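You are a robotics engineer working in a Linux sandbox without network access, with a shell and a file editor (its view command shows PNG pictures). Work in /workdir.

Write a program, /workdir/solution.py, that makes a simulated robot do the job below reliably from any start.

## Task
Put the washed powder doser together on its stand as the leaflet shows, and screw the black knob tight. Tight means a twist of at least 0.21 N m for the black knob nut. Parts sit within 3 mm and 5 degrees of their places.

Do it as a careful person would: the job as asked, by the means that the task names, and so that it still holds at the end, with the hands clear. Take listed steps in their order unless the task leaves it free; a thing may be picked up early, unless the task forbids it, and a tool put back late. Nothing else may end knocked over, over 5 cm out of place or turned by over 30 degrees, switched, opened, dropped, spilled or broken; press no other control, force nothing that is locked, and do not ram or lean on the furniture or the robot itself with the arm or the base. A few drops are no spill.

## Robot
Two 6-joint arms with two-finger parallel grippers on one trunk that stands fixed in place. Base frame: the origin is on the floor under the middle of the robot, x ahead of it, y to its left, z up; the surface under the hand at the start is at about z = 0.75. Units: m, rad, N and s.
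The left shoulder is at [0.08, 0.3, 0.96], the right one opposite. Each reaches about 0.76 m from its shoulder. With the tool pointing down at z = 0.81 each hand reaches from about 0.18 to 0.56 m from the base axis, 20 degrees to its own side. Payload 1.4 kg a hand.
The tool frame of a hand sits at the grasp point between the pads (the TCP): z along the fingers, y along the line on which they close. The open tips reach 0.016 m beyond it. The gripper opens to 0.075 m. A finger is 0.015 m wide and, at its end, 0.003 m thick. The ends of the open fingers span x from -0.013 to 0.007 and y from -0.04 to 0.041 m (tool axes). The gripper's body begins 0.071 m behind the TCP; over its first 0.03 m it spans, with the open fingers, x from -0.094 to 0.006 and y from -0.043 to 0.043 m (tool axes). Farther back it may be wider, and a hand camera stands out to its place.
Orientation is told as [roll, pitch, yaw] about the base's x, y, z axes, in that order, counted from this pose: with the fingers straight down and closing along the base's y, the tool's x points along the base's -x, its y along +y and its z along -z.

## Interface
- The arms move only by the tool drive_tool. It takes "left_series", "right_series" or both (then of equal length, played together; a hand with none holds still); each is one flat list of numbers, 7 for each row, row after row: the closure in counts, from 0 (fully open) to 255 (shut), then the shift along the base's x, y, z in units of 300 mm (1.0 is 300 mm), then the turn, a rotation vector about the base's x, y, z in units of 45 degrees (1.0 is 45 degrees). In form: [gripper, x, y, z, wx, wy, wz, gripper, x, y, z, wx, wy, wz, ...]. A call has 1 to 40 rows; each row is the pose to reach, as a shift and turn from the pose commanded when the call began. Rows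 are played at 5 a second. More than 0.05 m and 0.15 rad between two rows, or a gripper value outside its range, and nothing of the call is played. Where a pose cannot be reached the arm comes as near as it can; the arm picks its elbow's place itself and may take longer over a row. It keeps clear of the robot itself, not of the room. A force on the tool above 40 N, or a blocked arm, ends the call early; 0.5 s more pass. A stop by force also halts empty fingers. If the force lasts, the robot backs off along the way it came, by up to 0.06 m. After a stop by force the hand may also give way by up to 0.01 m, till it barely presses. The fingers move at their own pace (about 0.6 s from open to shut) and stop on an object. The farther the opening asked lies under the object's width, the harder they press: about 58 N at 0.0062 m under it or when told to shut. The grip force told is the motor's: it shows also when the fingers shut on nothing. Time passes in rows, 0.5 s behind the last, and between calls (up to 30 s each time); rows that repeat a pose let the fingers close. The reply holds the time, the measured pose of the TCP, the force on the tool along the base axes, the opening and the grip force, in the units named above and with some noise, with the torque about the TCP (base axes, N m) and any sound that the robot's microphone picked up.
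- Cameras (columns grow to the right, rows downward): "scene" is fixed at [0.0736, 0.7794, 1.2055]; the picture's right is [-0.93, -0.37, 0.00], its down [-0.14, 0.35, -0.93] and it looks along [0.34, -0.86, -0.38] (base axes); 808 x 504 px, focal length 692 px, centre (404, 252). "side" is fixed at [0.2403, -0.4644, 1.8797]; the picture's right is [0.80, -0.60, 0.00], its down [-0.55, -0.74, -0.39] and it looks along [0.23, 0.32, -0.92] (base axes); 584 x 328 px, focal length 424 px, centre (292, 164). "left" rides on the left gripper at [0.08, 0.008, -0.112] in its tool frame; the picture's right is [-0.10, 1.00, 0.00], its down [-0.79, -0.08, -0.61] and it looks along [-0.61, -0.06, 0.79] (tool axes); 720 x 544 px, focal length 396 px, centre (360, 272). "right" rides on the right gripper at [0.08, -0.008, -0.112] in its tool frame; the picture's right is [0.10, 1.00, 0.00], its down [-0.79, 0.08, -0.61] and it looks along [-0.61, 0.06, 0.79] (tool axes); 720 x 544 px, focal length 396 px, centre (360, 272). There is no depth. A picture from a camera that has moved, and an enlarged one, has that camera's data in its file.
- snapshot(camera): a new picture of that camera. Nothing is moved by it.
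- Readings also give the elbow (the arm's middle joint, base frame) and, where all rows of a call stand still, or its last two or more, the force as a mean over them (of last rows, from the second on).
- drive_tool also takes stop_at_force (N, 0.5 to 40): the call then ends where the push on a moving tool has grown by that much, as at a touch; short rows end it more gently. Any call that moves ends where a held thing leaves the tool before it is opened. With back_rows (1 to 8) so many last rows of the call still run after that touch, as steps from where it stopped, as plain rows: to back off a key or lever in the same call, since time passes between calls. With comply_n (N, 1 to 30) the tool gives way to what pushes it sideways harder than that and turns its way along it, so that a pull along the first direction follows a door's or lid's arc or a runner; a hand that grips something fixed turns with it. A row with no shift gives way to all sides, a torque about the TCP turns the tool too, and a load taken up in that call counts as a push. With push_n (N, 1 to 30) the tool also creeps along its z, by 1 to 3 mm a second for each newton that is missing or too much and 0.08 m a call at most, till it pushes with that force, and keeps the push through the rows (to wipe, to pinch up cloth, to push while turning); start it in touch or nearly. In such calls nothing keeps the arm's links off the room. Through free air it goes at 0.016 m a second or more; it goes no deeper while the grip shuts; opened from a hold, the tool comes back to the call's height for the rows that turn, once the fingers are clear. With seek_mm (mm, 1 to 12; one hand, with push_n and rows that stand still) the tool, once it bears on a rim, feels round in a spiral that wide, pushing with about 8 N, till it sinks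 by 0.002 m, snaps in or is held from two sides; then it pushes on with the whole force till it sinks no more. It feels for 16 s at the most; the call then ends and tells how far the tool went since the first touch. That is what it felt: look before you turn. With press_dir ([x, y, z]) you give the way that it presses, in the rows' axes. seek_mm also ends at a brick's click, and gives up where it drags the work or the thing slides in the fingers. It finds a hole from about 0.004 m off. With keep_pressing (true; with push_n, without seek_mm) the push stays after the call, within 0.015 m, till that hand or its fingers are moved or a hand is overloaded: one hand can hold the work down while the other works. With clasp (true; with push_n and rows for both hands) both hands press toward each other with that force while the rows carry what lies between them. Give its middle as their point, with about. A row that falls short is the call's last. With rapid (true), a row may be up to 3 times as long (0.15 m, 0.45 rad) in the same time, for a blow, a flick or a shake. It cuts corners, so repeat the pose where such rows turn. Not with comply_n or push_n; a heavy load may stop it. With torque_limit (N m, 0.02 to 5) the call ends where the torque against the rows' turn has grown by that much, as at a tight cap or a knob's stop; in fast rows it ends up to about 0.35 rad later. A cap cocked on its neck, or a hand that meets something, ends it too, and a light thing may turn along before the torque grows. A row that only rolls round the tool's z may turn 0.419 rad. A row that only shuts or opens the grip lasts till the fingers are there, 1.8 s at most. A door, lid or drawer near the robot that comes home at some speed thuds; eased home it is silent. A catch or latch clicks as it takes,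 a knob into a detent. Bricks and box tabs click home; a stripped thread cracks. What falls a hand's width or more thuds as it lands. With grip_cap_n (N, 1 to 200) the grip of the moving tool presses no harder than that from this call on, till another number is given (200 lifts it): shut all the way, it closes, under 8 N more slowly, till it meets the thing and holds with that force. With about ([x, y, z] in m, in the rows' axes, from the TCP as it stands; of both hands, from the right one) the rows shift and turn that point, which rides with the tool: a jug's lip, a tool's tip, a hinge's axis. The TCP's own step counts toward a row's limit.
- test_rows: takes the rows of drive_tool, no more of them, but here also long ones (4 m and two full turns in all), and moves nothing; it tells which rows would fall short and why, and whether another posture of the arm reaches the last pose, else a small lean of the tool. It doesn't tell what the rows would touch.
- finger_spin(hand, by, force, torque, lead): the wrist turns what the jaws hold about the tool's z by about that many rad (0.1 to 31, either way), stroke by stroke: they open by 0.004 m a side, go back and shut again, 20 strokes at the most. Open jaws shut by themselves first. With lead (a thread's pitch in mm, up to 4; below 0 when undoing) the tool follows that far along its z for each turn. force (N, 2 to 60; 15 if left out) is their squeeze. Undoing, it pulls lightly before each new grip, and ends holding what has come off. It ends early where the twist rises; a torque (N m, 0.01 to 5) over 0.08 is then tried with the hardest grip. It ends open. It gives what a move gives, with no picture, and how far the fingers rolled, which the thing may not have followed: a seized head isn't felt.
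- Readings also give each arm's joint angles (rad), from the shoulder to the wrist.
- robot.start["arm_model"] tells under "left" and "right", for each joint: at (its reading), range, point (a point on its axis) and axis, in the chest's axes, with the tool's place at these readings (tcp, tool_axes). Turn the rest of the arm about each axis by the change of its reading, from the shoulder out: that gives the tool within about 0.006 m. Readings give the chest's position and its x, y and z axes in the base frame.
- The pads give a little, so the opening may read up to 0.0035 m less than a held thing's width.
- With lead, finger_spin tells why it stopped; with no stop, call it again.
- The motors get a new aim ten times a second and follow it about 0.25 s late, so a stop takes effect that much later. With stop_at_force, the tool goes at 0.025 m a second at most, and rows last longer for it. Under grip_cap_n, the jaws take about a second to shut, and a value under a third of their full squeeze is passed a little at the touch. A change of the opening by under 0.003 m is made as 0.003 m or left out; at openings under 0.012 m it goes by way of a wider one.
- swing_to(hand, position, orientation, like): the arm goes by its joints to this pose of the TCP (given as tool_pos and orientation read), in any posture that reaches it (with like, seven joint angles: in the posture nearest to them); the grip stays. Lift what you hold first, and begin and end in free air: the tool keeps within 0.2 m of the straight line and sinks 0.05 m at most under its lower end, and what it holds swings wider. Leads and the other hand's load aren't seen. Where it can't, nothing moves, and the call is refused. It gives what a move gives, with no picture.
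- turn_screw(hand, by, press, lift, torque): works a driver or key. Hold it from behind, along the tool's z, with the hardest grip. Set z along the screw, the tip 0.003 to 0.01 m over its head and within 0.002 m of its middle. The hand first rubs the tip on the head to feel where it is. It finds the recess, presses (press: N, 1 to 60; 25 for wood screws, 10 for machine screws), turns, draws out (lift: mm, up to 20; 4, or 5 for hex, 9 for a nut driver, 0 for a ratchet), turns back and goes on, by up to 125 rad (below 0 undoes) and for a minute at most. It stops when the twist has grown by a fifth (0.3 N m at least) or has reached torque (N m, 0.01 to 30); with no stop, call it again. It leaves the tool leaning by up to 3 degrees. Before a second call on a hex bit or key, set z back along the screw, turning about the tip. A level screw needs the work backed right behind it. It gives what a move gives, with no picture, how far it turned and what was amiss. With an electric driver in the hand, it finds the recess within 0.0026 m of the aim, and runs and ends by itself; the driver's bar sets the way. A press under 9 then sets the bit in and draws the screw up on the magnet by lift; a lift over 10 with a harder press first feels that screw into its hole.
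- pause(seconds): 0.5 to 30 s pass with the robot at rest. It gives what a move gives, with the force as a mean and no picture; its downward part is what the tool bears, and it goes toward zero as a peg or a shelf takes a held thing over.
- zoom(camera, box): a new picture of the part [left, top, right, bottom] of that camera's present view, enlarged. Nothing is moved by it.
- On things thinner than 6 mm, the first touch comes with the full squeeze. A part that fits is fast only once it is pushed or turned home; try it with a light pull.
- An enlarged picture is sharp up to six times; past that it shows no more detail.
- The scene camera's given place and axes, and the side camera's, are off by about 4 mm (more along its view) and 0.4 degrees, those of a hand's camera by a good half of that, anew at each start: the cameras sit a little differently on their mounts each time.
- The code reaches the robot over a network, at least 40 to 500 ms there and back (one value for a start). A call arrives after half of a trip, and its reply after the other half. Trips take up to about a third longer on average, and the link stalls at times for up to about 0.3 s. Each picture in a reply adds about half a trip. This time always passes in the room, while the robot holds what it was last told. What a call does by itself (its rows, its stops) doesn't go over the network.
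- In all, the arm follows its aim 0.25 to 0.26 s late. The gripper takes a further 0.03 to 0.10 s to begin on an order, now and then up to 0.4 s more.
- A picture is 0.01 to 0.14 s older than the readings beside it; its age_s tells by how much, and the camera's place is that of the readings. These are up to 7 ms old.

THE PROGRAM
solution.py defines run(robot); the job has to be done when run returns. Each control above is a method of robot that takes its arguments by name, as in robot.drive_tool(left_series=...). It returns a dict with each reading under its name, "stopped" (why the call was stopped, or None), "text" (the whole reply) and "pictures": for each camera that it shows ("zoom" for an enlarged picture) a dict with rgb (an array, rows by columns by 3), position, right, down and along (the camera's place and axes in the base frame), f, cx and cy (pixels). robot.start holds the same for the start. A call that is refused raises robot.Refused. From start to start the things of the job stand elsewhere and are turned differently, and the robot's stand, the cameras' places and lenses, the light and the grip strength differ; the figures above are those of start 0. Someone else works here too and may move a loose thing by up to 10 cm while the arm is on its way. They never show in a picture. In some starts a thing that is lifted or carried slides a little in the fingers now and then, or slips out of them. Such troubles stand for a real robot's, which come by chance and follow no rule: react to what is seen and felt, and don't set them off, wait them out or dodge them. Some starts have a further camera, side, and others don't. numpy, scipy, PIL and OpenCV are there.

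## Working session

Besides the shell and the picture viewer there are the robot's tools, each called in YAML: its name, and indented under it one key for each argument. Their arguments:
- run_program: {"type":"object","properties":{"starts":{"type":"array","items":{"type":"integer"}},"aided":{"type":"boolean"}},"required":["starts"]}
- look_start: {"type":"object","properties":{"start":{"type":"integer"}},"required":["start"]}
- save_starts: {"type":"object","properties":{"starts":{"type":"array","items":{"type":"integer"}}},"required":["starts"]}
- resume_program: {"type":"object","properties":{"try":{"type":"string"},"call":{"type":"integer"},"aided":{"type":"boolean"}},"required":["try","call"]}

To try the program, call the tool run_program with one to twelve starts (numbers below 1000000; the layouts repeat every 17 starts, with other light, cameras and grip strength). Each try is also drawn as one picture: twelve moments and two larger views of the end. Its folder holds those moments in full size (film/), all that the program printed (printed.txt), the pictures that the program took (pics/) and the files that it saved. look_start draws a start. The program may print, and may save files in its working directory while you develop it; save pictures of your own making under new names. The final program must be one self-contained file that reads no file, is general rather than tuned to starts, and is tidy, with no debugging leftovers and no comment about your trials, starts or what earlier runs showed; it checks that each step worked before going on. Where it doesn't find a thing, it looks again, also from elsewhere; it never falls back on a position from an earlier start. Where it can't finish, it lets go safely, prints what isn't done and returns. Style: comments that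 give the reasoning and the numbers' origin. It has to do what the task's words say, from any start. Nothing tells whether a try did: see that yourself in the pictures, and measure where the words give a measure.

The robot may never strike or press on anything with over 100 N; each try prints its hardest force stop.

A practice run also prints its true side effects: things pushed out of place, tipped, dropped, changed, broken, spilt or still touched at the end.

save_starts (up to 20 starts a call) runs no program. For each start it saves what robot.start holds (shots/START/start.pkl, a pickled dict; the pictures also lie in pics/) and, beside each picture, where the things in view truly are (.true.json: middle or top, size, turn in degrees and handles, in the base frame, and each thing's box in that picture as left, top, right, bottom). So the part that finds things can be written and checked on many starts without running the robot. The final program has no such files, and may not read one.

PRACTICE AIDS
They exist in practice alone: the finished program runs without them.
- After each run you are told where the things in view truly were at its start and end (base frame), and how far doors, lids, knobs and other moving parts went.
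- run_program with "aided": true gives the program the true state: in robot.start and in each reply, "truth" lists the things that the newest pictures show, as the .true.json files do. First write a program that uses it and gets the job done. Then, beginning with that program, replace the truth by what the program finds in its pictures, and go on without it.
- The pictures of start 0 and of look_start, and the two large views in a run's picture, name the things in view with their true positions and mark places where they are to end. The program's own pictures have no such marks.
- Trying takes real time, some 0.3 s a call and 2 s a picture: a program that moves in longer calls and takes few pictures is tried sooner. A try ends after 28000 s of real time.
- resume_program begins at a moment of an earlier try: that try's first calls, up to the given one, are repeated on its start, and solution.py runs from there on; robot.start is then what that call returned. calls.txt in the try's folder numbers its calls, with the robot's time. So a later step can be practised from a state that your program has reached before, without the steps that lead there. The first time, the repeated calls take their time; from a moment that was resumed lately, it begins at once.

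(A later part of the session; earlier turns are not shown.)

run_program:
  starts: [76,77,78,79,80,81]

```text
start 76: the program ran to its end; ended at 1010 s after 476 calls; force stops 0; side effects: none; picture: runs/036_start76/film.png
truly, at the start (base frame, m): outlet spout middle [0.384, 0.065, 0.772], turned -80.0 degrees; white wear plate middle [0.584, 0.12, 0.765], turned -56.0 degrees; blue cup wheel middle [0.454, 0.215, 0.762], turned -80.0 degrees; measuring cup middle [0.395, -0.19, 0.768], turned -64.0 degrees; measuring cup middle [0.485, -0.226, 0.768], turned -84.0 degrees; measuring cup middle [0.375, -0.349, 0.768], turned -118.0 degrees; yellow top plate middle [0.564, -0.338, 0.764], turned -109.0 degrees; powder hopper middle [0.48, -0.5, 0.791], turned 4.0 degrees; black knob nut middle [0.41, -0.081, 0.761], turned 77.0 degrees; leaflet middle [0.722, -0.422, 0.899], turned -91.0 degrees; berry powder tub middle [0.73, 0.248, 0.806], turned -94.0 degrees; orange powder tub middle [0.729, 0.123, 0.806], turned -106.0 degrees
truly, at the end (base frame, m): outlet spout middle [0.532, -0.1, 0.821], turned -110.0 degrees; white wear plate middle [0.572, -0.1, 0.85], turned -90.0 degrees; blue cup wheel middle [0.572, -0.1, 0.855], turned -91.0 degrees; measuring cup middle [0.592, -0.135, 0.861], turned -75.0 degrees; measuring cup middle [0.593, -0.066, 0.861], turned -27.0 degrees; measuring cup middle [0.532, -0.1, 0.861], turned -88.0 degrees; yellow top plate middle [0.572, -0.1, 0.881], turned -91.0 degrees; powder hopper middle [0.612, -0.101, 0.921], turned 89.0 degrees; black knob nut middle [0.611, -0.187, 0.897], turned 75.0 degrees; leaflet middle [0.722, -0.422, 0.899], turned -91.0 degrees
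Trying again: the measuring cup slipped out of the fingers.
Trying again: the yellow top plate slipped out of the fingers.
The doser is put together; the knob was tightened with about 0.37 N m.

start 77: the program ran to its end; ended at 750 s after 407 calls; force stops 0; side effects: pd spout on the floor; picture: runs/036_start77/film.png
truly, at the start (base frame, m): outlet spout middle [0.406, 0.185, 0.772], turned -55.0 degrees; white wear plate middle [0.563, 0.217, 0.765], turned -47.0 degrees; blue cup wheel middle [0.439, 0.296, 0.762], turned -79.0 degrees; measuring cup middle [0.42, -0.085, 0.768], turned -56.0 degrees; measuring cup middle [0.413, -0.157, 0.768], turned -68.0 degrees; measuring cup middle [0.5, -0.293, 0.768], turned -76.0 degrees; yellow top plate middle [0.6, -0.192, 0.764], turned -97.0 degrees; powder hopper middle [0.542, -0.366, 0.791], turned 11.0 degrees; black knob nut middle [0.375, 0.107, 0.761], turned 78.0 degrees; berry powder tub middle [0.688, 0.366, 0.806], turned -85.0 degrees; orange powder tub middle [0.705, 0.242, 0.806], turned -97.0 degrees; leaflet middle [0.78, -0.298, 0.899], turned -82.0 degrees
truly, at the end (base frame, m): outlet spout middle [0.48, 0.045, 0.022], turned 56.0 degrees; white wear plate middle [0.563, 0.217, 0.765], turned -47.0 degrees; blue cup wheel middle [0.439, 0.296, 0.762], turned -79.0 degrees; measuring cup middle [0.42, -0.085, 0.768], turned -56.0 degrees; measuring cup middle [0.413, -0.157, 0.768], turned -68.0 degrees; measuring cup middle [0.5, -0.293, 0.768], turned -76.0 degrees; yellow top plate middle [0.6, -0.192, 0.764], turned -97.0 degrees; powder hopper middle [0.542, -0.366, 0.791], turned 11.0 degrees; black knob nut middle [0.375, 0.107, 0.761], turned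 78.0 degrees; berry powder tub middle [0.688, 0.366, 0.806], turned -85.0 degrees; orange powder tub middle [0.705, 0.242, 0.806], turned -97.0 degrees
Trying again: the outlet spout slipped out of the fingers.
Trying again: the outlet spout slipped out of the fingers.
Trying again: the outlet spout is no longer where it was seen.
Trying again: the outlet spout is no longer where it was seen.
Trying again: the outlet spout is no longer where it was seen.
Trying again: the outlet spout is no longer where it was seen.
Trying again: the outlet spout is no longer where it was seen.
Trying again: the outlet spout is no longer where it was seen.
Trying again: the outlet spout is no longer where it was seen.
Trying again: the outlet spout is no longer where it was seen.
Trying again: the outlet spout is no longer where it was seen.
Trying again: the outlet spout is no longer where it was seen.
Trying again: the outlet spout is no longer where it was seen.
Trying again: the outlet spout is no longer where it was seen.
Stopped: the outlet spout is no longer where it was seen. Not done: put on the outlet spout, put on the white wear plate, put on the blue cup wheel, put on the measuring cup, put on the measuring cup, put on the measuring cup, put on the yellow top plate, put on the powder hopper, put on the black knob nut, tighten the knob.

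start 78: the program ran to its end; ended at 935 s after 444 calls; force stops 0; side effects: none; picture: runs/036_start78/film.png
truly, at the start (base frame, m): outlet spout middle [0.449, 0.012, 0.772], turned -67.0 degrees; white wear plate middle [0.589, 0.009, 0.765], turned -68.0 degrees; blue cup wheel middle [0.475, 0.14, 0.762], turned -89.0 degrees; measuring cup middle [0.453, -0.204, 0.768], turned -78.0 degrees; measuring cup middle [0.358, -0.37, 0.768], turned -108.0 degrees; measuring cup middle [0.303, -0.456, 0.768], turned -87.0 degrees; yellow top plate middle [0.497, -0.413, 0.764], turned -120.0 degrees; powder hopper middle [0.441, -0.597, 0.791], turned -4.0 degrees; black knob nut middle [0.389, -0.062, 0.761], turned 117.0 degrees; leaflet middle [0.641, -0.532, 0.899], turned -101.0 degrees; berry powder tub middle [0.757, 0.119, 0.806], turned -103.0 degrees
truly, at the end (base frame, m): outlet spout middle [0.502, -0.19, 0.821], turned -96.0 degrees; white wear plate middle [0.542, -0.198, 0.85], turned -101.0 degrees; blue cup wheel middle [0.542, -0.198, 0.855], turned -101.0 degrees; measuring cup middle [0.503, -0.19, 0.861], turned -106.0 degrees; measuring cup middle [0.568, -0.168, 0.861], turned -27.0 degrees; measuring cup middle [0.555, -0.236, 0.861], turned -35.0 degrees; yellow top plate middle [0.541, -0.198, 0.881], turned -101.0 degrees; powder hopper middle [0.581, -0.204, 0.921], turned 80.0 degrees; black knob nut middle [0.565, -0.289, 0.897], turned 105.0 degrees; leaflet middle [0.641, -0.532, 0.899], turned -101.0 degrees
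Trying again: the measuring cup slipped out of the fingers.
The doser is put together; the knob was tightened with about 0.34 N m.

start 79: the program ran to its end; ended at 955 s after 475 calls; force stops 0; side effects: none; picture: runs/036_start79/film.png
truly, at the start (base frame, m): outlet spout middle [0.497, 0.004, 0.772], turned -111.0 degrees; white wear plate middle [0.626, -0.019, 0.765], turned -70.0 degrees; blue cup wheel middle [0.529, 0.114, 0.762], turned -87.0 degrees; measuring cup middle [0.341, -0.315, 0.768], turned -76.0 degrees; measuring cup middle [0.393, -0.361, 0.768], turned -132.0 degrees; measuring cup middle [0.384, -0.419, 0.768], turned -74.0 degrees; yellow top plate middle [0.502, -0.444, 0.764], turned -121.0 degrees; powder hopper middle [0.436, -0.592, 0.791], turned -9.0 degrees; black knob nut middle [0.396, -0.119, 0.761], turned 60.0 degrees; leaflet middle [0.627, -0.572, 0.899], turned -103.0 degrees
truly, at the end (base frame, m): outlet spout middle [0.523, -0.219, 0.821], turned -145.0 degrees; white wear plate middle [0.562, -0.229, 0.85], turned -105.0 degrees; blue cup wheel middle [0.562, -0.229, 0.855], turned -105.0 degrees; measuring cup middle [0.523, -0.219, 0.861], turned -70.0 degrees; measuring cup middle [0.572, -0.268, 0.861], turned -157.0 degrees; measuring cup middle [0.59, -0.2, 0.861], turned -18.0 degrees; yellow top plate middle [0.561, -0.229, 0.881], turned -105.0 degrees; powder hopper middle [0.6, -0.239, 0.921], turned 75.0 degrees; black knob nut middle [0.578, -0.322, 0.897], turned 53.0 degrees; leaflet middle [0.627, -0.572, 0.899], turned -103.0 degrees
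The doser is put together; the knob was tightened with about 0.36 N m.

start 80: the program ran to its end; ended at 1039 s after 492 calls; force stops 0; side effects: none; picture: runs/036_start80/film.png
truly, at the start (base frame, m): outlet spout middle [0.392, 0.223, 0.772], turned -107.0 degrees; white wear plate middle [0.541, 0.275, 0.765], turned -42.0 degrees; blue cup wheel middle [0.407, 0.351, 0.762], turned -58.0 degrees; measuring cup middle [0.486, -0.101, 0.768], turned -64.0 degrees; measuring cup middle [0.452, -0.052, 0.768], turned -61.0 degrees; measuring cup middle [0.479, -0.188, 0.768], turned -108.0 degrees; yellow top plate middle [0.628, -0.178, 0.764], turned -93.0 degrees; powder hopper middle [0.611, -0.358, 0.791], turned 17.0 degrees; black knob nut middle [0.374, 0.119, 0.761], turned 91.0 degrees; orange powder tub middle [0.681, 0.311, 0.806], turned -92.0 degrees; berry powder tub middle [0.654, 0.433, 0.806], turned -80.0 degrees; leaflet middle [0.797, -0.242, 0.899], turned -78.0 degrees
truly, at the end (base frame, m): outlet spout middle [0.539, 0.049, 0.821], turned -116.0 degrees; white wear plate middle [0.578, 0.058, 0.85], turned -78.0 degrees; blue cup wheel middle [0.579, 0.058, 0.855], turned -76.0 degrees; measuring cup middle [0.606, 0.029, 0.861], turned -54.0 degrees; measuring cup middle [0.59, 0.096, 0.861], turned -77.0 degrees; measuring cup middle [0.54, 0.048, 0.861], turned -95.0 degrees; yellow top plate middle [0.579, 0.058, 0.881], turned -76.0 degrees; powder hopper middle [0.617, 0.066, 0.921], turned 102.0 degrees; black knob nut middle [0.636, -0.017, 0.897], turned 61.0 degrees; berry powder tub middle [0.654, 0.433, 0.806], turned -80.0 degrees; orange powder tub middle [0.681, 0.311, 0.806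], turned -92.0 degrees
The doser is put together; the knob was tightened with about 0.33 N m.

start 81: the program ran to its end; ended at 1117 s after 497 calls; force stops 0; side effects: none; picture: runs/036_start81/film.png
truly, at the start (base frame, m): outlet spout middle [0.399, 0.224, 0.772], turned -89.0 degrees; white wear plate middle [0.544, 0.301, 0.765], turned -47.0 degrees; blue cup wheel middle [0.414, 0.349, 0.762], turned -56.0 degrees; measuring cup middle [0.422, -0.071, 0.768], turned -50.0 degrees; measuring cup middle [0.465, -0.183, 0.768], turned -79.0 degrees; measuring cup middle [0.509, -0.139, 0.768], turned -94.0 degrees; yellow top plate middle [0.637, -0.158, 0.764], turned -96.0 degrees; powder hopper middle [0.581, -0.338, 0.791], turned 20.0 degrees; black knob nut middle [0.469, 0.153, 0.761], turned 102.0 degrees; orange powder tub middle [0.69, 0.317, 0.806], turned -92.0 degrees; berry powder tub middle [0.661, 0.439, 0.806], turned -80.0 degrees; leaflet middle [0.816, -0.227, 0.899], turned -78.0 degrees
truly, at the end (base frame, m): outlet spout middle [0.552, 0.053, 0.821], turned -94.0 degrees; white wear plate middle [0.59, 0.063, 0.85], turned -77.0 degrees; blue cup wheel middle [0.59, 0.063, 0.855], turned -78.0 degrees; measuring cup middle [0.552, 0.054, 0.861], turned -26.0 degrees; measuring cup middle [0.603, 0.101, 0.861], turned -79.0 degrees; measuring cup middle [0.618, 0.033, 0.861], turned -79.0 degrees; yellow top plate middle [0.591, 0.063, 0.881], turned -77.0 degrees; powder hopper middle [0.63, 0.071, 0.921], turned 103.0 degrees; black knob nut middle [0.649, -0.012, 0.897], turned 78.0 degrees; berry powder tub middle [0.661, 0.439, 0.806], turned -80.0 degrees; orange powder tub middle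 [0.69, 0.317, 0.806], turned -92.0 degrees
Trying again: the blue cup wheel sits too crooked in the fingers.
The doser is put together; the knob was tightened with about 0.33 N m.
```

View /workdir/runs/036_start77/film.png

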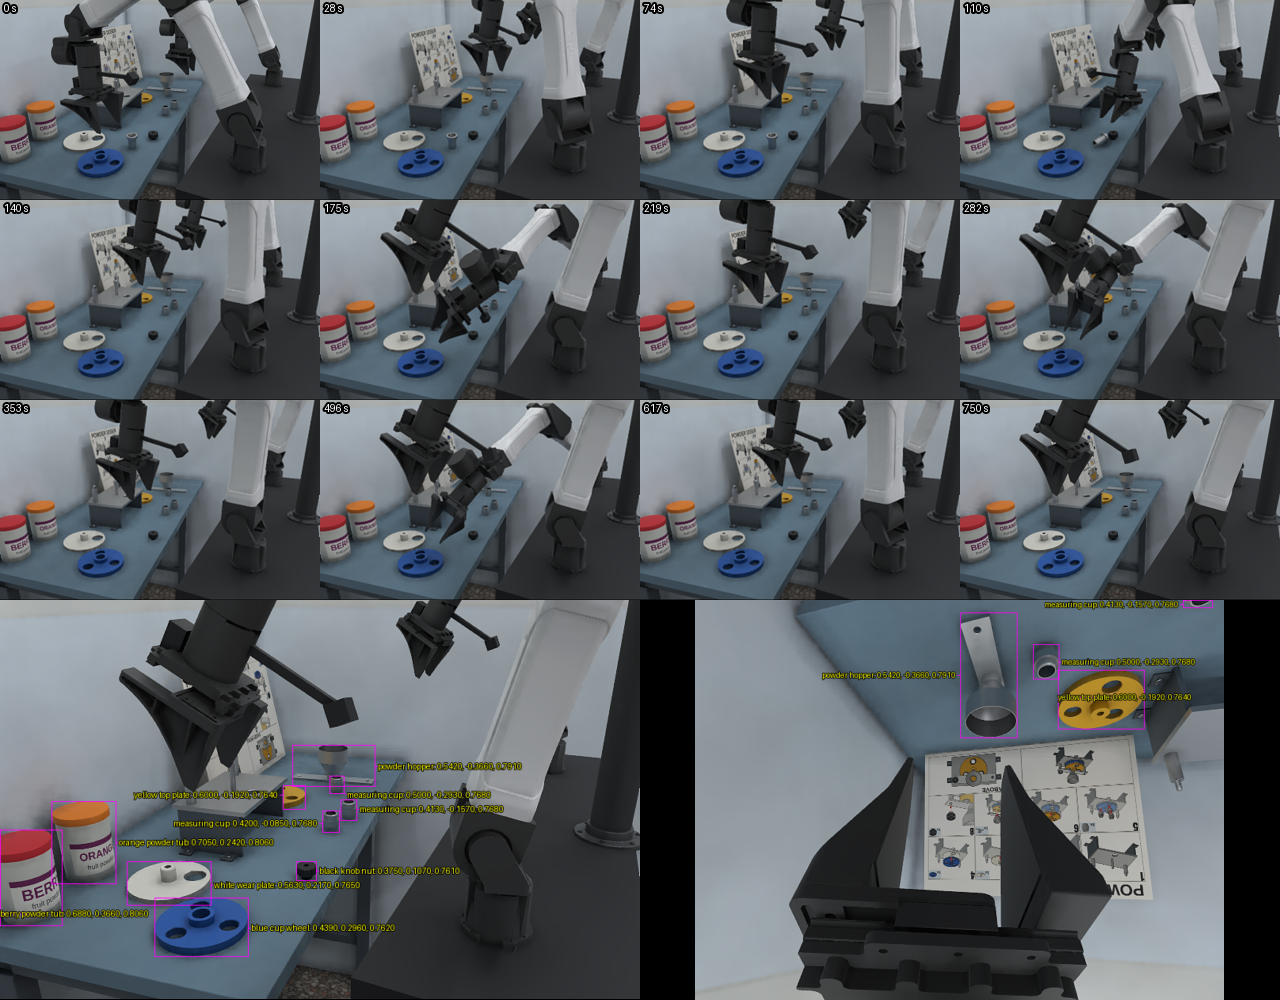

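```bash
cd /workdir; ls runs/036_start77; ls runs/036_start77/pics | wc -l; cut -c1-200 runs/036_start77/calls.txt | sed -n 1,190p
```

```text
calls.txt
film
film.png
pics
printed.txt
solution.py
484
1 2.1 s drive_tool
2 4.9 s drive_tool
3 6.8 s drive_tool
4 9.6 s drive_tool
5 13.0 s drive_tool
6 13.0 s snapshot
7 16.9 s drive_tool
8 17.0 s snapshot
9 21.2 s drive_tool
10 21.2 s snapshot
11 24.9 s drive_tool
12 24.9 s snapshot
13 28.4 s drive_tool
14 28.4 s snapshot
15 31.6 s drive_tool
16 31.7 s snapshot
17 35.2 s drive_tool
18 35.3 s snapshot
19 39.1 s drive_tool
20 39.1 s snapshot
21 43.3 s drive_tool
22 43.4 s snapshot
23 46.9 s drive_tool
24 46.9 s snapshot
25 50.9 s drive_tool
26 50.9 s snapshot
27 54.2 s drive_tool
28 54.2 s snapshot
29 73.6 s drive_tool
30 76.6 s drive_tool
31 76.6 s snapshot
32 78.7 s drive_tool
33 78.7 s snapshot
34 80.8 s drive_tool
35 80.8 s snapshot
36 82.9 s drive_tool
37 82.9 s snapshot
38 85.0 s drive_tool
39 85.0 s snapshot
40 86.7 s drive_tool
41 88.4 s drive_tool
42 89.6 s drive_tool
43 90.9 s drive_tool
44 94.1 s drive_tool
45 96.7 s drive_tool
46 97.8 s drive_tool
47 97.9 s snapshot
48 99.5 s zoom
49 104.2 s drive_tool
50 110.4 s drive_tool
51 110.4 s snapshot
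52 112.5 s drive_tool
53 112.5 s snapshot
54 114.8 s drive_tool
55 114.8 s snapshot
56 116.5 s drive_tool
57 118.5 s drive_tool
58 120.4 s drive_tool
59 121.6 s drive_tool
60 122.9 s drive_tool
61 126.3 s drive_tool
62 132.3 s drive_tool
63 133.5 s drive_tool
64 133.5 s snapshot
65 135.1 s zoom
66 135.7 s zoom
67 138.0 s drive_tool
68 138.1 s snapshot
69 139.5 s zoom
70 140.2 s zoom
71 142.8 s drive_tool
72 142.8 s snapshot
73 144.2 s zoom
74 144.7 s zoom
75 147.2 s drive_tool
76 147.2 s snapshot
77 148.6 s zoom
78 149.1 s zoom
79 153.2 s drive_tool
80 153.3 s snapshot
81 154.8 s zoom
82 155.3 s zoom
83 158.3 s drive_tool
84 158.4 s snapshot
85 159.8 s zoom
86 164.8 s drive_tool
87 168.0 s drive_tool
88 175.2 s drive_tool
89 175.3 s snapshot
90 178.4 s drive_tool
91 185.6 s drive_tool
92 188.2 s drive_tool
93 188.2 s snapshot
94 189.6 s zoom
95 190.1 s zoom
96 192.2 s drive_tool
97 192.2 s snapshot
98 193.6 s zoom
99 194.2 s zoom
100 196.5 s drive_tool
101 196.6 s snapshot
102 197.9 s zoom
103 198.5 s zoom
104 201.7 s drive_tool
105 201.8 s snapshot
106 203.2 s zoom
107 203.9 s zoom
108 207.7 s drive_tool
109 207.7 s snapshot
110 208.7 s zoom
111 209.2 s zoom
112 212.5 s drive_tool
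113 212.6 s snapshot
114 214.1 s zoom
115 218.9 s drive_tool
116 221.3 s drive_tool
117 228.7 s drive_tool
118 228.8 s snapshot
119 231.8 s drive_tool
120 239.1 s drive_tool
121 241.4 s drive_tool
122 241.5 s snapshot
123 242.9 s zoom
124 243.4 s zoom
125 245.5 s drive_tool
126 245.6 s snapshot
127 246.9 s zoom
128 247.4 s zoom
129 249.9 s drive_tool
130 250.0 s snapshot
131 251.3 s zoom
132 251.8 s zoom
133 255.0 s drive_tool
134 255.1 s snapshot
135 256.5 s zoom
136 257.2 s zoom
137 261.0 s drive_tool
138 261.0 s snapshot
139 261.9 s zoom
140 262.4 s zoom
141 265.6 s drive_tool
142 265.7 s snapshot
143 267.2 s zoom
144 272.1 s drive_tool
145 274.4 s drive_tool
146 281.8 s drive_tool
147 281.9 s snapshot
148 284.9 s drive_tool
149 292.0 s drive_tool
150 294.4 s drive_tool
151 294.4 s snapshot
152 295.8 s zoom
153 296.3 s zoom
154 298.4 s drive_tool
155 298.5 s snapshot
156 299.9 s zoom
157 300.6 s zoom
158 302.9 s drive_tool
159 302.9 s snapshot
160 304.2 s zoom
161 304.8 s zoom
162 307.8 s drive_tool
163 307.9 s snapshot
164 309.3 s zoom
165 310.0 s zoom
166 313.8 s drive_tool
167 313.9 s snapshot
168 314.8 s zoom
169 315.3 s zoom
170 318.6 s drive_tool
171 318.6 s snapshot
172 320.1 s zoom
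173 325.0 s drive_tool
174 327.4 s drive_tool
175 334.8 s drive_tool
176 334.8 s snapshot
177 337.9 s drive_tool
178 345.1 s drive_tool
179 347.5 s drive_tool
180 347.6 s snapshot
181 348.9 s zoom
182 349.4 s zoom
183 351.5 s drive_tool
184 351.6 s snapshot
185 352.9 s zoom
186 353.5 s zoom
187 355.8 s drive_tool
188 355.8 s snapshot
189 357.1 s zoom
190 357.6 s zoom
```

```bash
cd /workdir && wc -l src/*; cat src/6_job.py
```

```text
   370 src/1_shapes.py
   398 src/2_vision.py
   286 src/3_arm.py
   486 src/4_workplace.py
   268 src/5_handling.py
   436 src/6_job.py
  2244 total
# ------------------------------------------------------------------------------------------ job

TIGHT = 0.21  # N m, as the task asks
TWIST_ERROR = 0.04  # the scatter of the torque's reading while the knob runs free
TAKING_HOLD = 0.12  # a twist from which on the knob is taken to bear on the hopper's bar
MOST_TRIES = 14  # for one step; standing a toppled part up takes up to five


def misfit(part, seat):
    """How far sideways a part is from fitting on what holds it at its seat."""
    turned = wrapped(yaw_of(part.T) - yaw_of(seat.T), part.kind.period) if part.kind.period else 0
    return np.linalg.norm((part.T - seat.T)[:2, 3]) + 0.5 * part.kind.key * abs(turned)


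def sits(part, seat):
    """Whether a part is within the task's 3 mm and 5 degrees of its seat, with a margin for the cameras."""
    miss, turned = (part.T - seat.T)[:3, 3], wrapped(yaw_of(part.T) - yaw_of(seat.T), part.kind.period or 1e-9)
    if part.kind is KNOB and miss[2] < 0:  # it may be some way down its thread
        miss[2] = min(0, miss[2] + THREAD)
    return np.linalg.norm(miss) < 2.2 * MM and lean_of(part.T) < 3 * DEG and abs(turned) < 3.5 * DEG


def steady_twist(arm, friction):
    """The clockwise twist that a hand keeps up.

    Right after a move the reading has spikes of up to three times that, so a high one is taken
    again at rest.  By then the pads have crept a little, which errs on the safe side.
    """
    if arm.torque[2] - friction > TAKING_HOLD:
        arm.read(arm.robot.pause(seconds=0.5))
    return arm.torque[2] - friction


def turned_enough(twists):
    """Whether these readings, 3 degrees apart, show the knob safely tight or as tight as it will get.

    Weak fingers ride over the knob's ribs early; each rib that goes by is another try.
    """
    strained = len(list(itertools.dropwhile(lambda twist: twist < TIGHT - TWIST_ERROR, twists)))
    return max(twists) > TIGHT + (3 if strained < 25 else 1) * TWIST_ERROR or strained > 100


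class Job(Handler):

    def __init__(self, robot):
        super().__init__(robot)
        self.twist = 0.0  # what the knob has been tightened with

    # Watching a part at the stand

    def attend(self, watcher, part):
        """Bring the free hand's camera to where it sees the held part across the other's view."""
        worker = self.other(watcher)
        part.frame.T = worker.pose @ worker.grasp
        points, hiders = apply(part.T, part.shape.points[::3]), self.scene() + self.hands()
        hiders.pop(len(self.scene()) + self.arms.index(watcher))
        point, best = part.T[:3, 3] - UP * 0.015, (0, None)
        for turned, elevation, distance in itertools.product((-45, -30, -15, 0, 15), (22, 32), (0.28, 0.34, 0.42)):
            azimuth = watcher.bearing(point) + watcher.side * turned * DEG
            T = viewpoint(watcher, point, azimuth, elevation * DEG, distance)
            q = watcher.angles(T)
            if q is not None and self.room(watcher, q, FULLY_OPEN) > 25 * MM:
                across = abs(heading(azimuth) @ worker.pose[:3, 1])
                merit = unhidden(points, apply(T, watcher.mount[:3, 3]), hiders).mean() * (0.3 + across) \
                    * (1 + elevation / 100 - distance) * (1.1 if np.abs(q - watcher.q).max() < 0.25 else 1)
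                best = max(best, (merit, q), key=lambda choice: choice[0])
        if best[1] is None:
            raise Trouble("there is no place from which to watch the stand")
        if watcher.opening < FULLY_OPEN - 2 * MM:
            watcher.open(FULLY_OPEN)
        self.travel(watcher, best[1])

    def measure(self, part, arms, doubt, otherwise=()):
        """Fit a part at the stand, with the cameras, to the stand and to what is on it already.

        doubt is the covariance of its present pose; if it isn't there, it is looked for round the
        poses in otherwise.  Returns the share of its edges found.
        """
        middle = (apply(self.stand.T, [0, 0, 0.015]) + part.middle) / 2
        views = [self.look(arm) if arm.load else self.look(arm, middle, 0.27) for arm in arms]
        built, scene = [body for body in self.built() if body is not part], self.scene() + [part]
        self.register_all(views, scene)
        wheel = self.in_place(WHEEL)
        if wheel:  # its play on the spindle matters only to the cups
            wheel.frame.expect(upright(apply(self.stand.T, WHEEL.seat), yaw_of(wheel.T)),
                               spread(0.2 * MM if part.kind is CUP else 1e-6, 1e-6, 1e-6, 1.5 * DEG))
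        expected = part.T  #dev

        def settle():
            slide(views, part, scene, grid(*[(2 * sd, MM) for sd in np.sqrt(np.diag(doubt))[:3]]), 0.7 * MM)
            part.frame.expect(part.T, doubt)
            return fit(views, [part, *built], scene, reaches=(5, 4, 3, 2, 2, 2))

        shares = settle()
        if shares[part][0] < GOOD_FIT + 0.1 and otherwise:
            first, found = shares, part.T
            slide(views, part, scene, grid(*[(14 * MM, 2 * MM)] * 3), 1.5 * MM, otherwise)
            shares = settle()
            note("wide", first[part][0], shares[part][0], show(part.T))  #dev
            if shares[part][0] < first[part][0]:
                shares, part.frame.T = first, found
        for body in [part, *built]:
            body.frame.covariance = None
        note("measure", part.kind.name, show(inverse(self.stand.T) @ part.T), "sd", np.sqrt(np.diag(part.frame.posterior)) * 1000,  #dev
             "moved", step_between(expected, part.T) * 1000, [(round(float(s), 2), int(n)) for s, n in shares.values()], [step_between(v.frame.prior, v.frame.T) * 1000 for v in views])  #dev
        overlay(views, [part, *built], scene, "measure")  #dev
        for view in views:
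            if shares[self.stand][0] > GOOD_FIT and not view.arm.touching:  # a push bends the arm
                self.sight(view)
        return shares[part][0]

    def watch(self, arm):
        """Find by both cameras where the held part is, and so how it sits in the fingers.

        Between two flat pads it can slide, swivel about the line on which they close, and roll
        about its own axis.
        """
        self.check_grip(arm)
        part, pads = arm.load, pose([0, 0, 10 * MM])
        part.frame.T = arm.pose @ arm.grasp
        rolls = np.arange(-12, 13, 4) * DEG if part.kind.period else [0]
        swivelled = [arm.pose @ pads @ pose(R=turn([0, angle, 0])) @ inverse(pads) @ arm.grasp @ spin(roll)
                     for angle in np.arange(-35, 36, 5) * DEG for roll in rolls]
        doubt = spread(3 * MM, 3 * MM, 3 * DEG, 3 * DEG if part.kind.period else 1e-4)
        if self.measure(part, self.arms, doubt, swivelled) < GOOD_FIT - 0.1:
            raise Trouble("the %s can't be made out in the fingers" % part.kind.name)
        arm.grasp = inverse(arm.pose) @ part.T

    # Putting a part on

    def put_on(self, arm, seat):
        """Line the held part up over its seat and let it down."""
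        part, kind = arm.load, arm.load.kind

        def above(height):
            return shifted(seat.T, UP * (kind.entry + height)) @ inverse(arm.grasp)

        if kind.seat[1] > 0:  # come to a rear seat from the front: no hand fits in behind the stand
            with contextlib.suppress(Trouble):
                self.travel(arm, arm.angles(shifted(above(22 * MM), -70 * MM * self.stand.T[:3, 1])))
            self.check_grip(arm)
        self.travel(arm, arm.angles(above(22 * MM), slack=0.03))
        self.check_grip(arm)
        self.attend(self.other(arm), part)
        arm.arrive(above(8 * MM), within=2 * MM, tries=2)
        for attempt in range(12):
            self.watch(arm)
            note("lined up?", step_between(part.T, seat.T) * 1000, "aside", misfit(part, seat) * 1000)  #dev
            # The chamfers take up about 1.5 mm; the longer it takes, the more is left to the wiggle.
            if misfit(part, seat) < (1.2 + 0.12 * attempt) * MM and lean_of(part.T) < (1.2 + 0.15 * attempt) * DEG:
                if self.lower(arm, seat) and (kind is not KNOB or self.start_thread(arm, seat)):
                    return
                arm.move(shifted(arm.pose, UP * max((above(8 * MM) - arm.pose)[2, 3], 0)))
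                self.watch(arm)
            if misfit(part, seat) > 6 * MM or lean_of(part.T) > 4 * DEG:  # it has shifted in the fingers
                if any(arm.angles(above(up), arm.q, slack=0.03) is None for up in (-kind.entry, 15 * MM)) or gap(
                        apply(above(8 * MM - kind.entry), hand_points(round(arm.opening, 3))), self.obstacles()) < 0:
                    raise Trouble("the %s sits too crooked in the fingers" % kind.name)
                arm.move(shifted(arm.pose, UP * 10 * MM))
                arm.move(above(15 * MM))
            arm.arrive(above(5 * MM), tries=2)
        raise Trouble("the %s would not go in" % kind.name)

    def lower(self, arm, seat):
        """Let the held part down onto its seat.  Returns whether it is seen to have got there.

        On a rim a hard push would only swivel it in the fingers.  Once it is seen to have entered,
        it may take 6 N to overcome the friction of the fit.
        """
        part, kind = arm.load, arm.load.kind
        # The fingertips may land on the stand before the part does; it slides the rest.
        hand = apply(seat.T @ inverse(arm.grasp), hand_points(round(arm.opening, 3)))
        floor = max(0, 2 * MM - gap(hand, self.built()))

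        def height():
            return (arm.pose @ arm.grasp - seat.T)[2, 3]

        def slides(wanted):
            arm.move(shifted(arm.pose, UP * (wanted - height())), pace=0.005, touching=True)
            self.check_grip(arm)
            stalled_at = height()
            note("lowered", wanted * 1000, height() * 1000, "floor", floor * 1000)  #dev
            if stalled_at > max(wanted + 2.5 * MM, floor + 1.5 * MM):
                arm.wiggle(2.5)
                self.check_grip(arm)
                note("wiggled", 2.5, stalled_at * 1000, height() * 1000)  #dev
            return wanted > 0 and height() < max(wanted + 2.5 * MM, stalled_at - 3 * MM)

        for push in (0, 4, 6, 6):
            if push:
                arm.wiggle(push)
                note("wiggled", push, height() * 1000)  #dev
            if push or slides(kind.entry - 5.5 * MM):
                while slides(height() - 12 * MM if height() > 17 * MM else -3 * MM):
                    pass
            self.watch(arm)
            lean = lean_of(part.T)
            note("entered?", height() * 1000, misfit(part, seat) * 1000, lean / DEG)  #dev
            if height() + kind.key * lean > kind.entry - MM or misfit(part, seat) > 2 * MM or lean > 4 * DEG:
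                return False
            if height() < floor + 1.5 * MM:
                return True
        return False

    def swing(self, arm, axis, T, angle, touching):
        """Carry the tool from the pose T counterclockwise round the vertical through a point."""
        path = [arm.q]
        for turned in np.linspace(0, angle, 2 + int(abs(angle) / 0.13))[1:]:
            path.append(arm.angles(upright(axis, turned) @ pose(-axis) @ T, path[-1], slack=0.045))
            if path[-1] is None:
                raise Trouble("the %s hand can't turn so far" % arm.name)
        arm.follow(path[1:], touching)

    def skew(self, plate):
        """The turn that brings one of the holes of the wheel or top plate right over the spout."""
        return wrapped(yaw_of(self.stand.T) - yaw_of(plate.T), WHEEL.period)

    def true_up(self, arm):
        """Take a small skew out of the wheel while it, or the top plate, is still held."""
        for _ in range(3):
            note("true up", self.skew(arm.load) / DEG)  #dev
            if not 2 * DEG < abs(self.skew(arm.load)) < 8 * DEG:
                return
            self.swing(arm, self.stand.T[:3, 3], arm.pose, self.skew(arm.load), touching=True)
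            self.watch(arm)

    def realign(self, plate):
        """Take the top plate by its hub and turn it, with the wheel, after something has pushed them round."""
        grip, axis, angle = YELLOW.grips[0], plate.T[:3, 3], np.clip(self.skew(plate), -25 * DEG, 25 * DEG)
        opening, obstacles = opening_for(2 * grip[0]), self.obstacles(but=plate)

        def cost(way):
            arm, T = way
            return sum(self.effort(arm, upright(axis, turned) @ pose(-axis) @ T, opening, 0, obstacles)
                       for turned in (0, angle))

        arm, T = min(((arm, upright(axis, azimuth) @ holding(grip, tilt)) for arm in self.arms
                      for azimuth in np.arange(-80, 81, 8) * DEG for tilt in np.arange(30, 70, 5) * DEG), key=cost)
        if np.isinf(cost((arm, T))):
            raise Impasse("the wheel has been pushed round, and no hand has room to turn it back")
        note("REALIGN", angle / DEG, arm.name, np.arccos(-T[2, 2]) / DEG, cost((arm, T)))  #dev
        self.clear(self.other(arm))
        arm.open(opening)
        self.travel(arm, arm.angles(backed(T), slack=0.045))
        arm.move(T, pace=0.008, touching=True)
        arm.shut(GRIP_FORCE)
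        self.swing(arm, axis, arm.pose, angle, touching=True)
        self.let_go(arm, opening)
        self.face(arm, plate.middle, arm.bearing(axis), 40, 0.3)
        self.measure(self.in_place(WHITE), [arm], spread(*[1e-6] * 4))  # any measurement tells the wheel's turn too

    # The knob

    def sweep(self, arm, tilt):
        """The longest clockwise run of azimuths in which the open hand can be at the knob."""
        top, grip = apply(self.stand.T, KNOB.seat), KNOB.grips[0]
        obstacles = [body for body in self.obstacles() if body.kind is not KNOB]
        points = hand_points(opening_for(2 * grip[0]))

        def possible(azimuth):
            high, low = (upright(top + UP * up, azimuth) @ holding(grip, tilt) for up in (5 * MM, -THREAD))
            return arm.angles(high, slack=-0.08) is not None \
                and gap(apply(low, points) + np.outer(points[:, 2] > 0, UP * 4 * MM), obstacles) > 7 * MM

        azimuths = arm.bearing(top) + np.arange(80, -81, -4) * DEG
        return max((list(run) for ok, run in itertools.groupby(azimuths, possible) if ok), key=len, default=[])

    def start_thread(self, arm, seat):
        """Give the held knob its first turn, pressing lightly.  Returns whether it sits square."""
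        self.clear(self.other(arm))
        T = arm.pose
        azimuth, tilt = np.arctan2(T[1, 2], T[0, 2]), np.arccos(-T[2, 2])
        angle = min([azimuth, *self.sweep(arm, tilt)]) - azimuth
        self.swing(arm, seat.T[:3, 3], shifted(T, -UP * 3 * MM), angle, touching=True)
        self.check_grip(arm)
        knob = Body(KNOB.shape, Frame(seat.T), kind=KNOB)
        share = self.measure(knob, [arm], spread(0.7 * MM, 3 * MM, 2 * DEG, 1e-4))
        if share > GOOD_FIT and knob.T[2, 3] < seat.T[2, 3] + 1.5 * MM and lean_of(knob.T) < 3 * DEG:
            return True
        self.swing(arm, seat.T[:3, 3], arm.pose, -angle, touching=True)  # in case the thread has caught
        arm.move(shifted(T, UP * 15 * MM))
        self.attend(self.other(arm), arm.load)
        return False

    def tighten(self):
        """Screw the knob down, stroke by stroke.

        Out there the fingers can't point straight down, so the wrist can't spin the knob;
        instead the tilted hand swings round the post, lets go, and swings back.
        """
        knob, grip = self.fitted[-1], KNOB.grips[0]
        post, opening = apply(self.stand.T, KNOB.seat - UP * THREAD), opening_for(2 * grip[0])
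        arm, tilt, azimuths = max(((arm, tilt, self.sweep(arm, tilt)) for arm in self.arms
                                   for tilt in np.arange(40, 66, 5) * DEG), key=lambda way: min(len(way[2]), 26))
        if len(azimuths) < 6:
            raise Impasse("no hand has room to turn the knob")
        stroke = min(azimuths[0] - azimuths[-1], 85 * DEG)
        first = (azimuths[0] + azimuths[-1] + stroke) / 2
        advance, left = LEAD * stroke / (2 * np.pi), knob.T[2, 3] - post[2]
        frictions, twists = [0.05], [0.0]  # the joints' own friction reads as about 0.05 N m
        note("TIGHTEN", arm.name, tilt / DEG, first / DEG, stroke / DEG)  #dev

        def at(turned, lower=0.0):
            return upright(post + UP * (max(left, 0) - lower), first - turned) @ holding(grip, tilt)

        self.clear(self.other(arm))
        arm.open(opening)
        self.travel(arm, arm.angles(backed(at(stroke / 2), 0.7), slack=0.045))
        arm.move(at(stroke / 2))
        self.swing(arm, post, at(stroke / 2), stroke / 2, touching=False)
        for count in range(int(2 * THREAD / advance)):
            knob.frame.T = upright(post + UP * left)
            if count % 5 == 0 or left < 3 * advance:
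                if self.measure(knob, [arm], spread(0.2 * MM, 2 * MM, 0.5 * DEG, 1e-4)) > GOOD_FIT:
                    note("LEFT", left * 1000, (knob.T[2, 3] - post[2]) * 1000)  #dev
                    left = knob.T[2, 3] - post[2]
            # While the knob runs free the grip is light, so that it would slip before it strips.
            # Then the twist is read every few degrees; it grows by about 0.02 N m a degree.
            free = left > advance + 0.25 * MM and max(twists) < TAKING_HOLD
            self.grasp(arm, knob, 2 * grip[0], GRIP_FORCE if free else HARDEST_GRIP)
            width, turned = arm.opening, 0.0
            while turned < stroke - DEG:
                step = min(stroke - turned, stroke if free else (6 if max(twists) < TAKING_HOLD else 3) * DEG)
                self.swing(arm, post, at(turned, 1.5 * MM), -step, touching=True)
                turned += step
                if arm.opening < width - 2.5 * MM:
                    self.let_go(arm, opening)
                    raise Trouble("the fingers slide off the knob")
                if left < 1.5 * MM:
                    twists.append(steady_twist(arm, np.median(frictions)))
                if turned_enough(twists):
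                    note("TIGHT", np.array(twists) * 100, np.median(frictions))  #dev
                    self.let_go(arm, opening)
                    self.twist = max(twists)
                    if self.twist < TIGHT:
                        raise Impasse("the fingers slip on the knob at %.2f N m" % self.twist)
                    return
            if free:
                frictions.append(arm.torque[2])
            left = max(left - advance, 0)
            arm.open(opening)
            self.swing(arm, post, at(stroke), stroke, touching=False)
        self.withdraw(arm)
        raise Impasse("the knob turns without coming tight")

    # The whole job

    def accept(self, part, seat):
        """Count a part as fitted.  The wheel's turn is its own; the others' poses are their seats'."""
        if part.kind is WHEEL:
            seat = Body(WHEEL.shape, Frame(upright(seat.T[:3, 3], yaw_of(part.T))), kind=WHEEL)
        self.fitted.append(seat)
        self.tried = []
        self.calibrate()

    def assemble(self, kind):
        """Put one part in its place and see that it is there, or at least bring it a step nearer."""
        parts, seats = [part for part in self.loose if part.kind is kind], self.seats(kind)
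        for part, seat in itertools.product(parts, seats):
            if sits(part, seat):  # it has dropped into place
                self.loose.remove(part)
                return self.accept(part, seat)
        # One that has come to lie on the stand is in the way of the others.
        parts, seat = [part for part in parts if aloft(part.T)] or parts, seats[0]
        options = [(plan, part) for part in parts for plan in self.plans(part, part.T, [seat.T])]
        if not options:
            plan = self.detour(parts[0], seat)
            self.pick(parts[0], plan)
            return self.set_down(plan.arm, plan.goal)
        plan, part = min(options, key=lambda option: option[0].cost)
        seat.offset = inverse(seat.frame.T) @ plan.goal
        self.pick(part, plan)
        self.put_on(plan.arm, seat)
        if kind in (WHEEL, YELLOW):
            self.true_up(plan.arm)
        self.let_go(plan.arm, opening_for(plan.arm.width + PAD_GIVE))
        if kind is not KNOB:  # that is looked at again and again while it is screwed down
            share = self.measure(part, self.arms, spread(2.5 * MM, 3 * MM, 2 * DEG, 3 * DEG if kind.period else 1e-4))
            note("SEATED", kind.name, step_between(seat.T, part.T) * 1000, share)  #dev
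            if share < GOOD_FIT - 0.1 or not sits(part, seat):
                raise self.lose(part, "is not seated")
        self.accept(part, seat)

    def go_on(self):
        """Do the next thing that the state of the job calls for."""
        for arm in self.arms:
            if arm.load:  # it wouldn't go on; it is taken afresh
                return self.put_away(arm)
        plate, astray = self.in_place(YELLOW), self.lost or any(aloft(part.T) for part in self.loose)
        if plate and not astray and abs(self.skew(plate)) > 2.7 * DEG:  # the wheel may lag it by 2 degrees more
            return self.realign(plate)
        if len(self.fitted) == len(ORDER):
            return self.tighten()
        kind = ORDER[len(self.fitted)]
        if self.lost or not any(part.kind is kind for part in self.loose):
            self.search(kind)
        self.assemble(kind)

    def work(self):
        tries, why = collections.Counter(), "it was moved about to no avail"
        while self.twist < TIGHT:
            step = len(self.fitted)
            tries[step] += 1
            if tries[step] > MOST_TRIES:
                raise Impasse(why)
            try:
                self.go_on()
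            except Trouble as trouble:
                why = str(trouble)
                print("Trying again: %s." % why)
                note("TROUBLE", trouble)  #dev
            if len(self.fitted) > step: save(self, str(len(self.fitted)))  #dev

    def leave(self):
        """Put down what is still held and take both hands out of the way."""
        for arm in self.arms:
            if arm.load:
                with contextlib.suppress(Trouble, Impasse):
                    self.put_away(arm)
        for arm in self.arms:
            if self.stand and not arm.load:
                self.clear(arm)


def run(robot):
    job = Job(robot)
    try:
        job.survey()
        job.search(ORDER[0])
        job.work()
        print("The doser is put together; the knob was tightened with about %.2f N m." % job.twist)
    except (Trouble, Impasse, robot.Refused) as reason:
        undone = ["put on the " + kind.name for kind in ORDER[len(job.fitted):]] + ["tighten the knob"]
        print("Stopped: %s. Not done: %s." % (reason, ", ".join(undone)))
    with contextlib.suppress(robot.Refused):
        job.leave()
```

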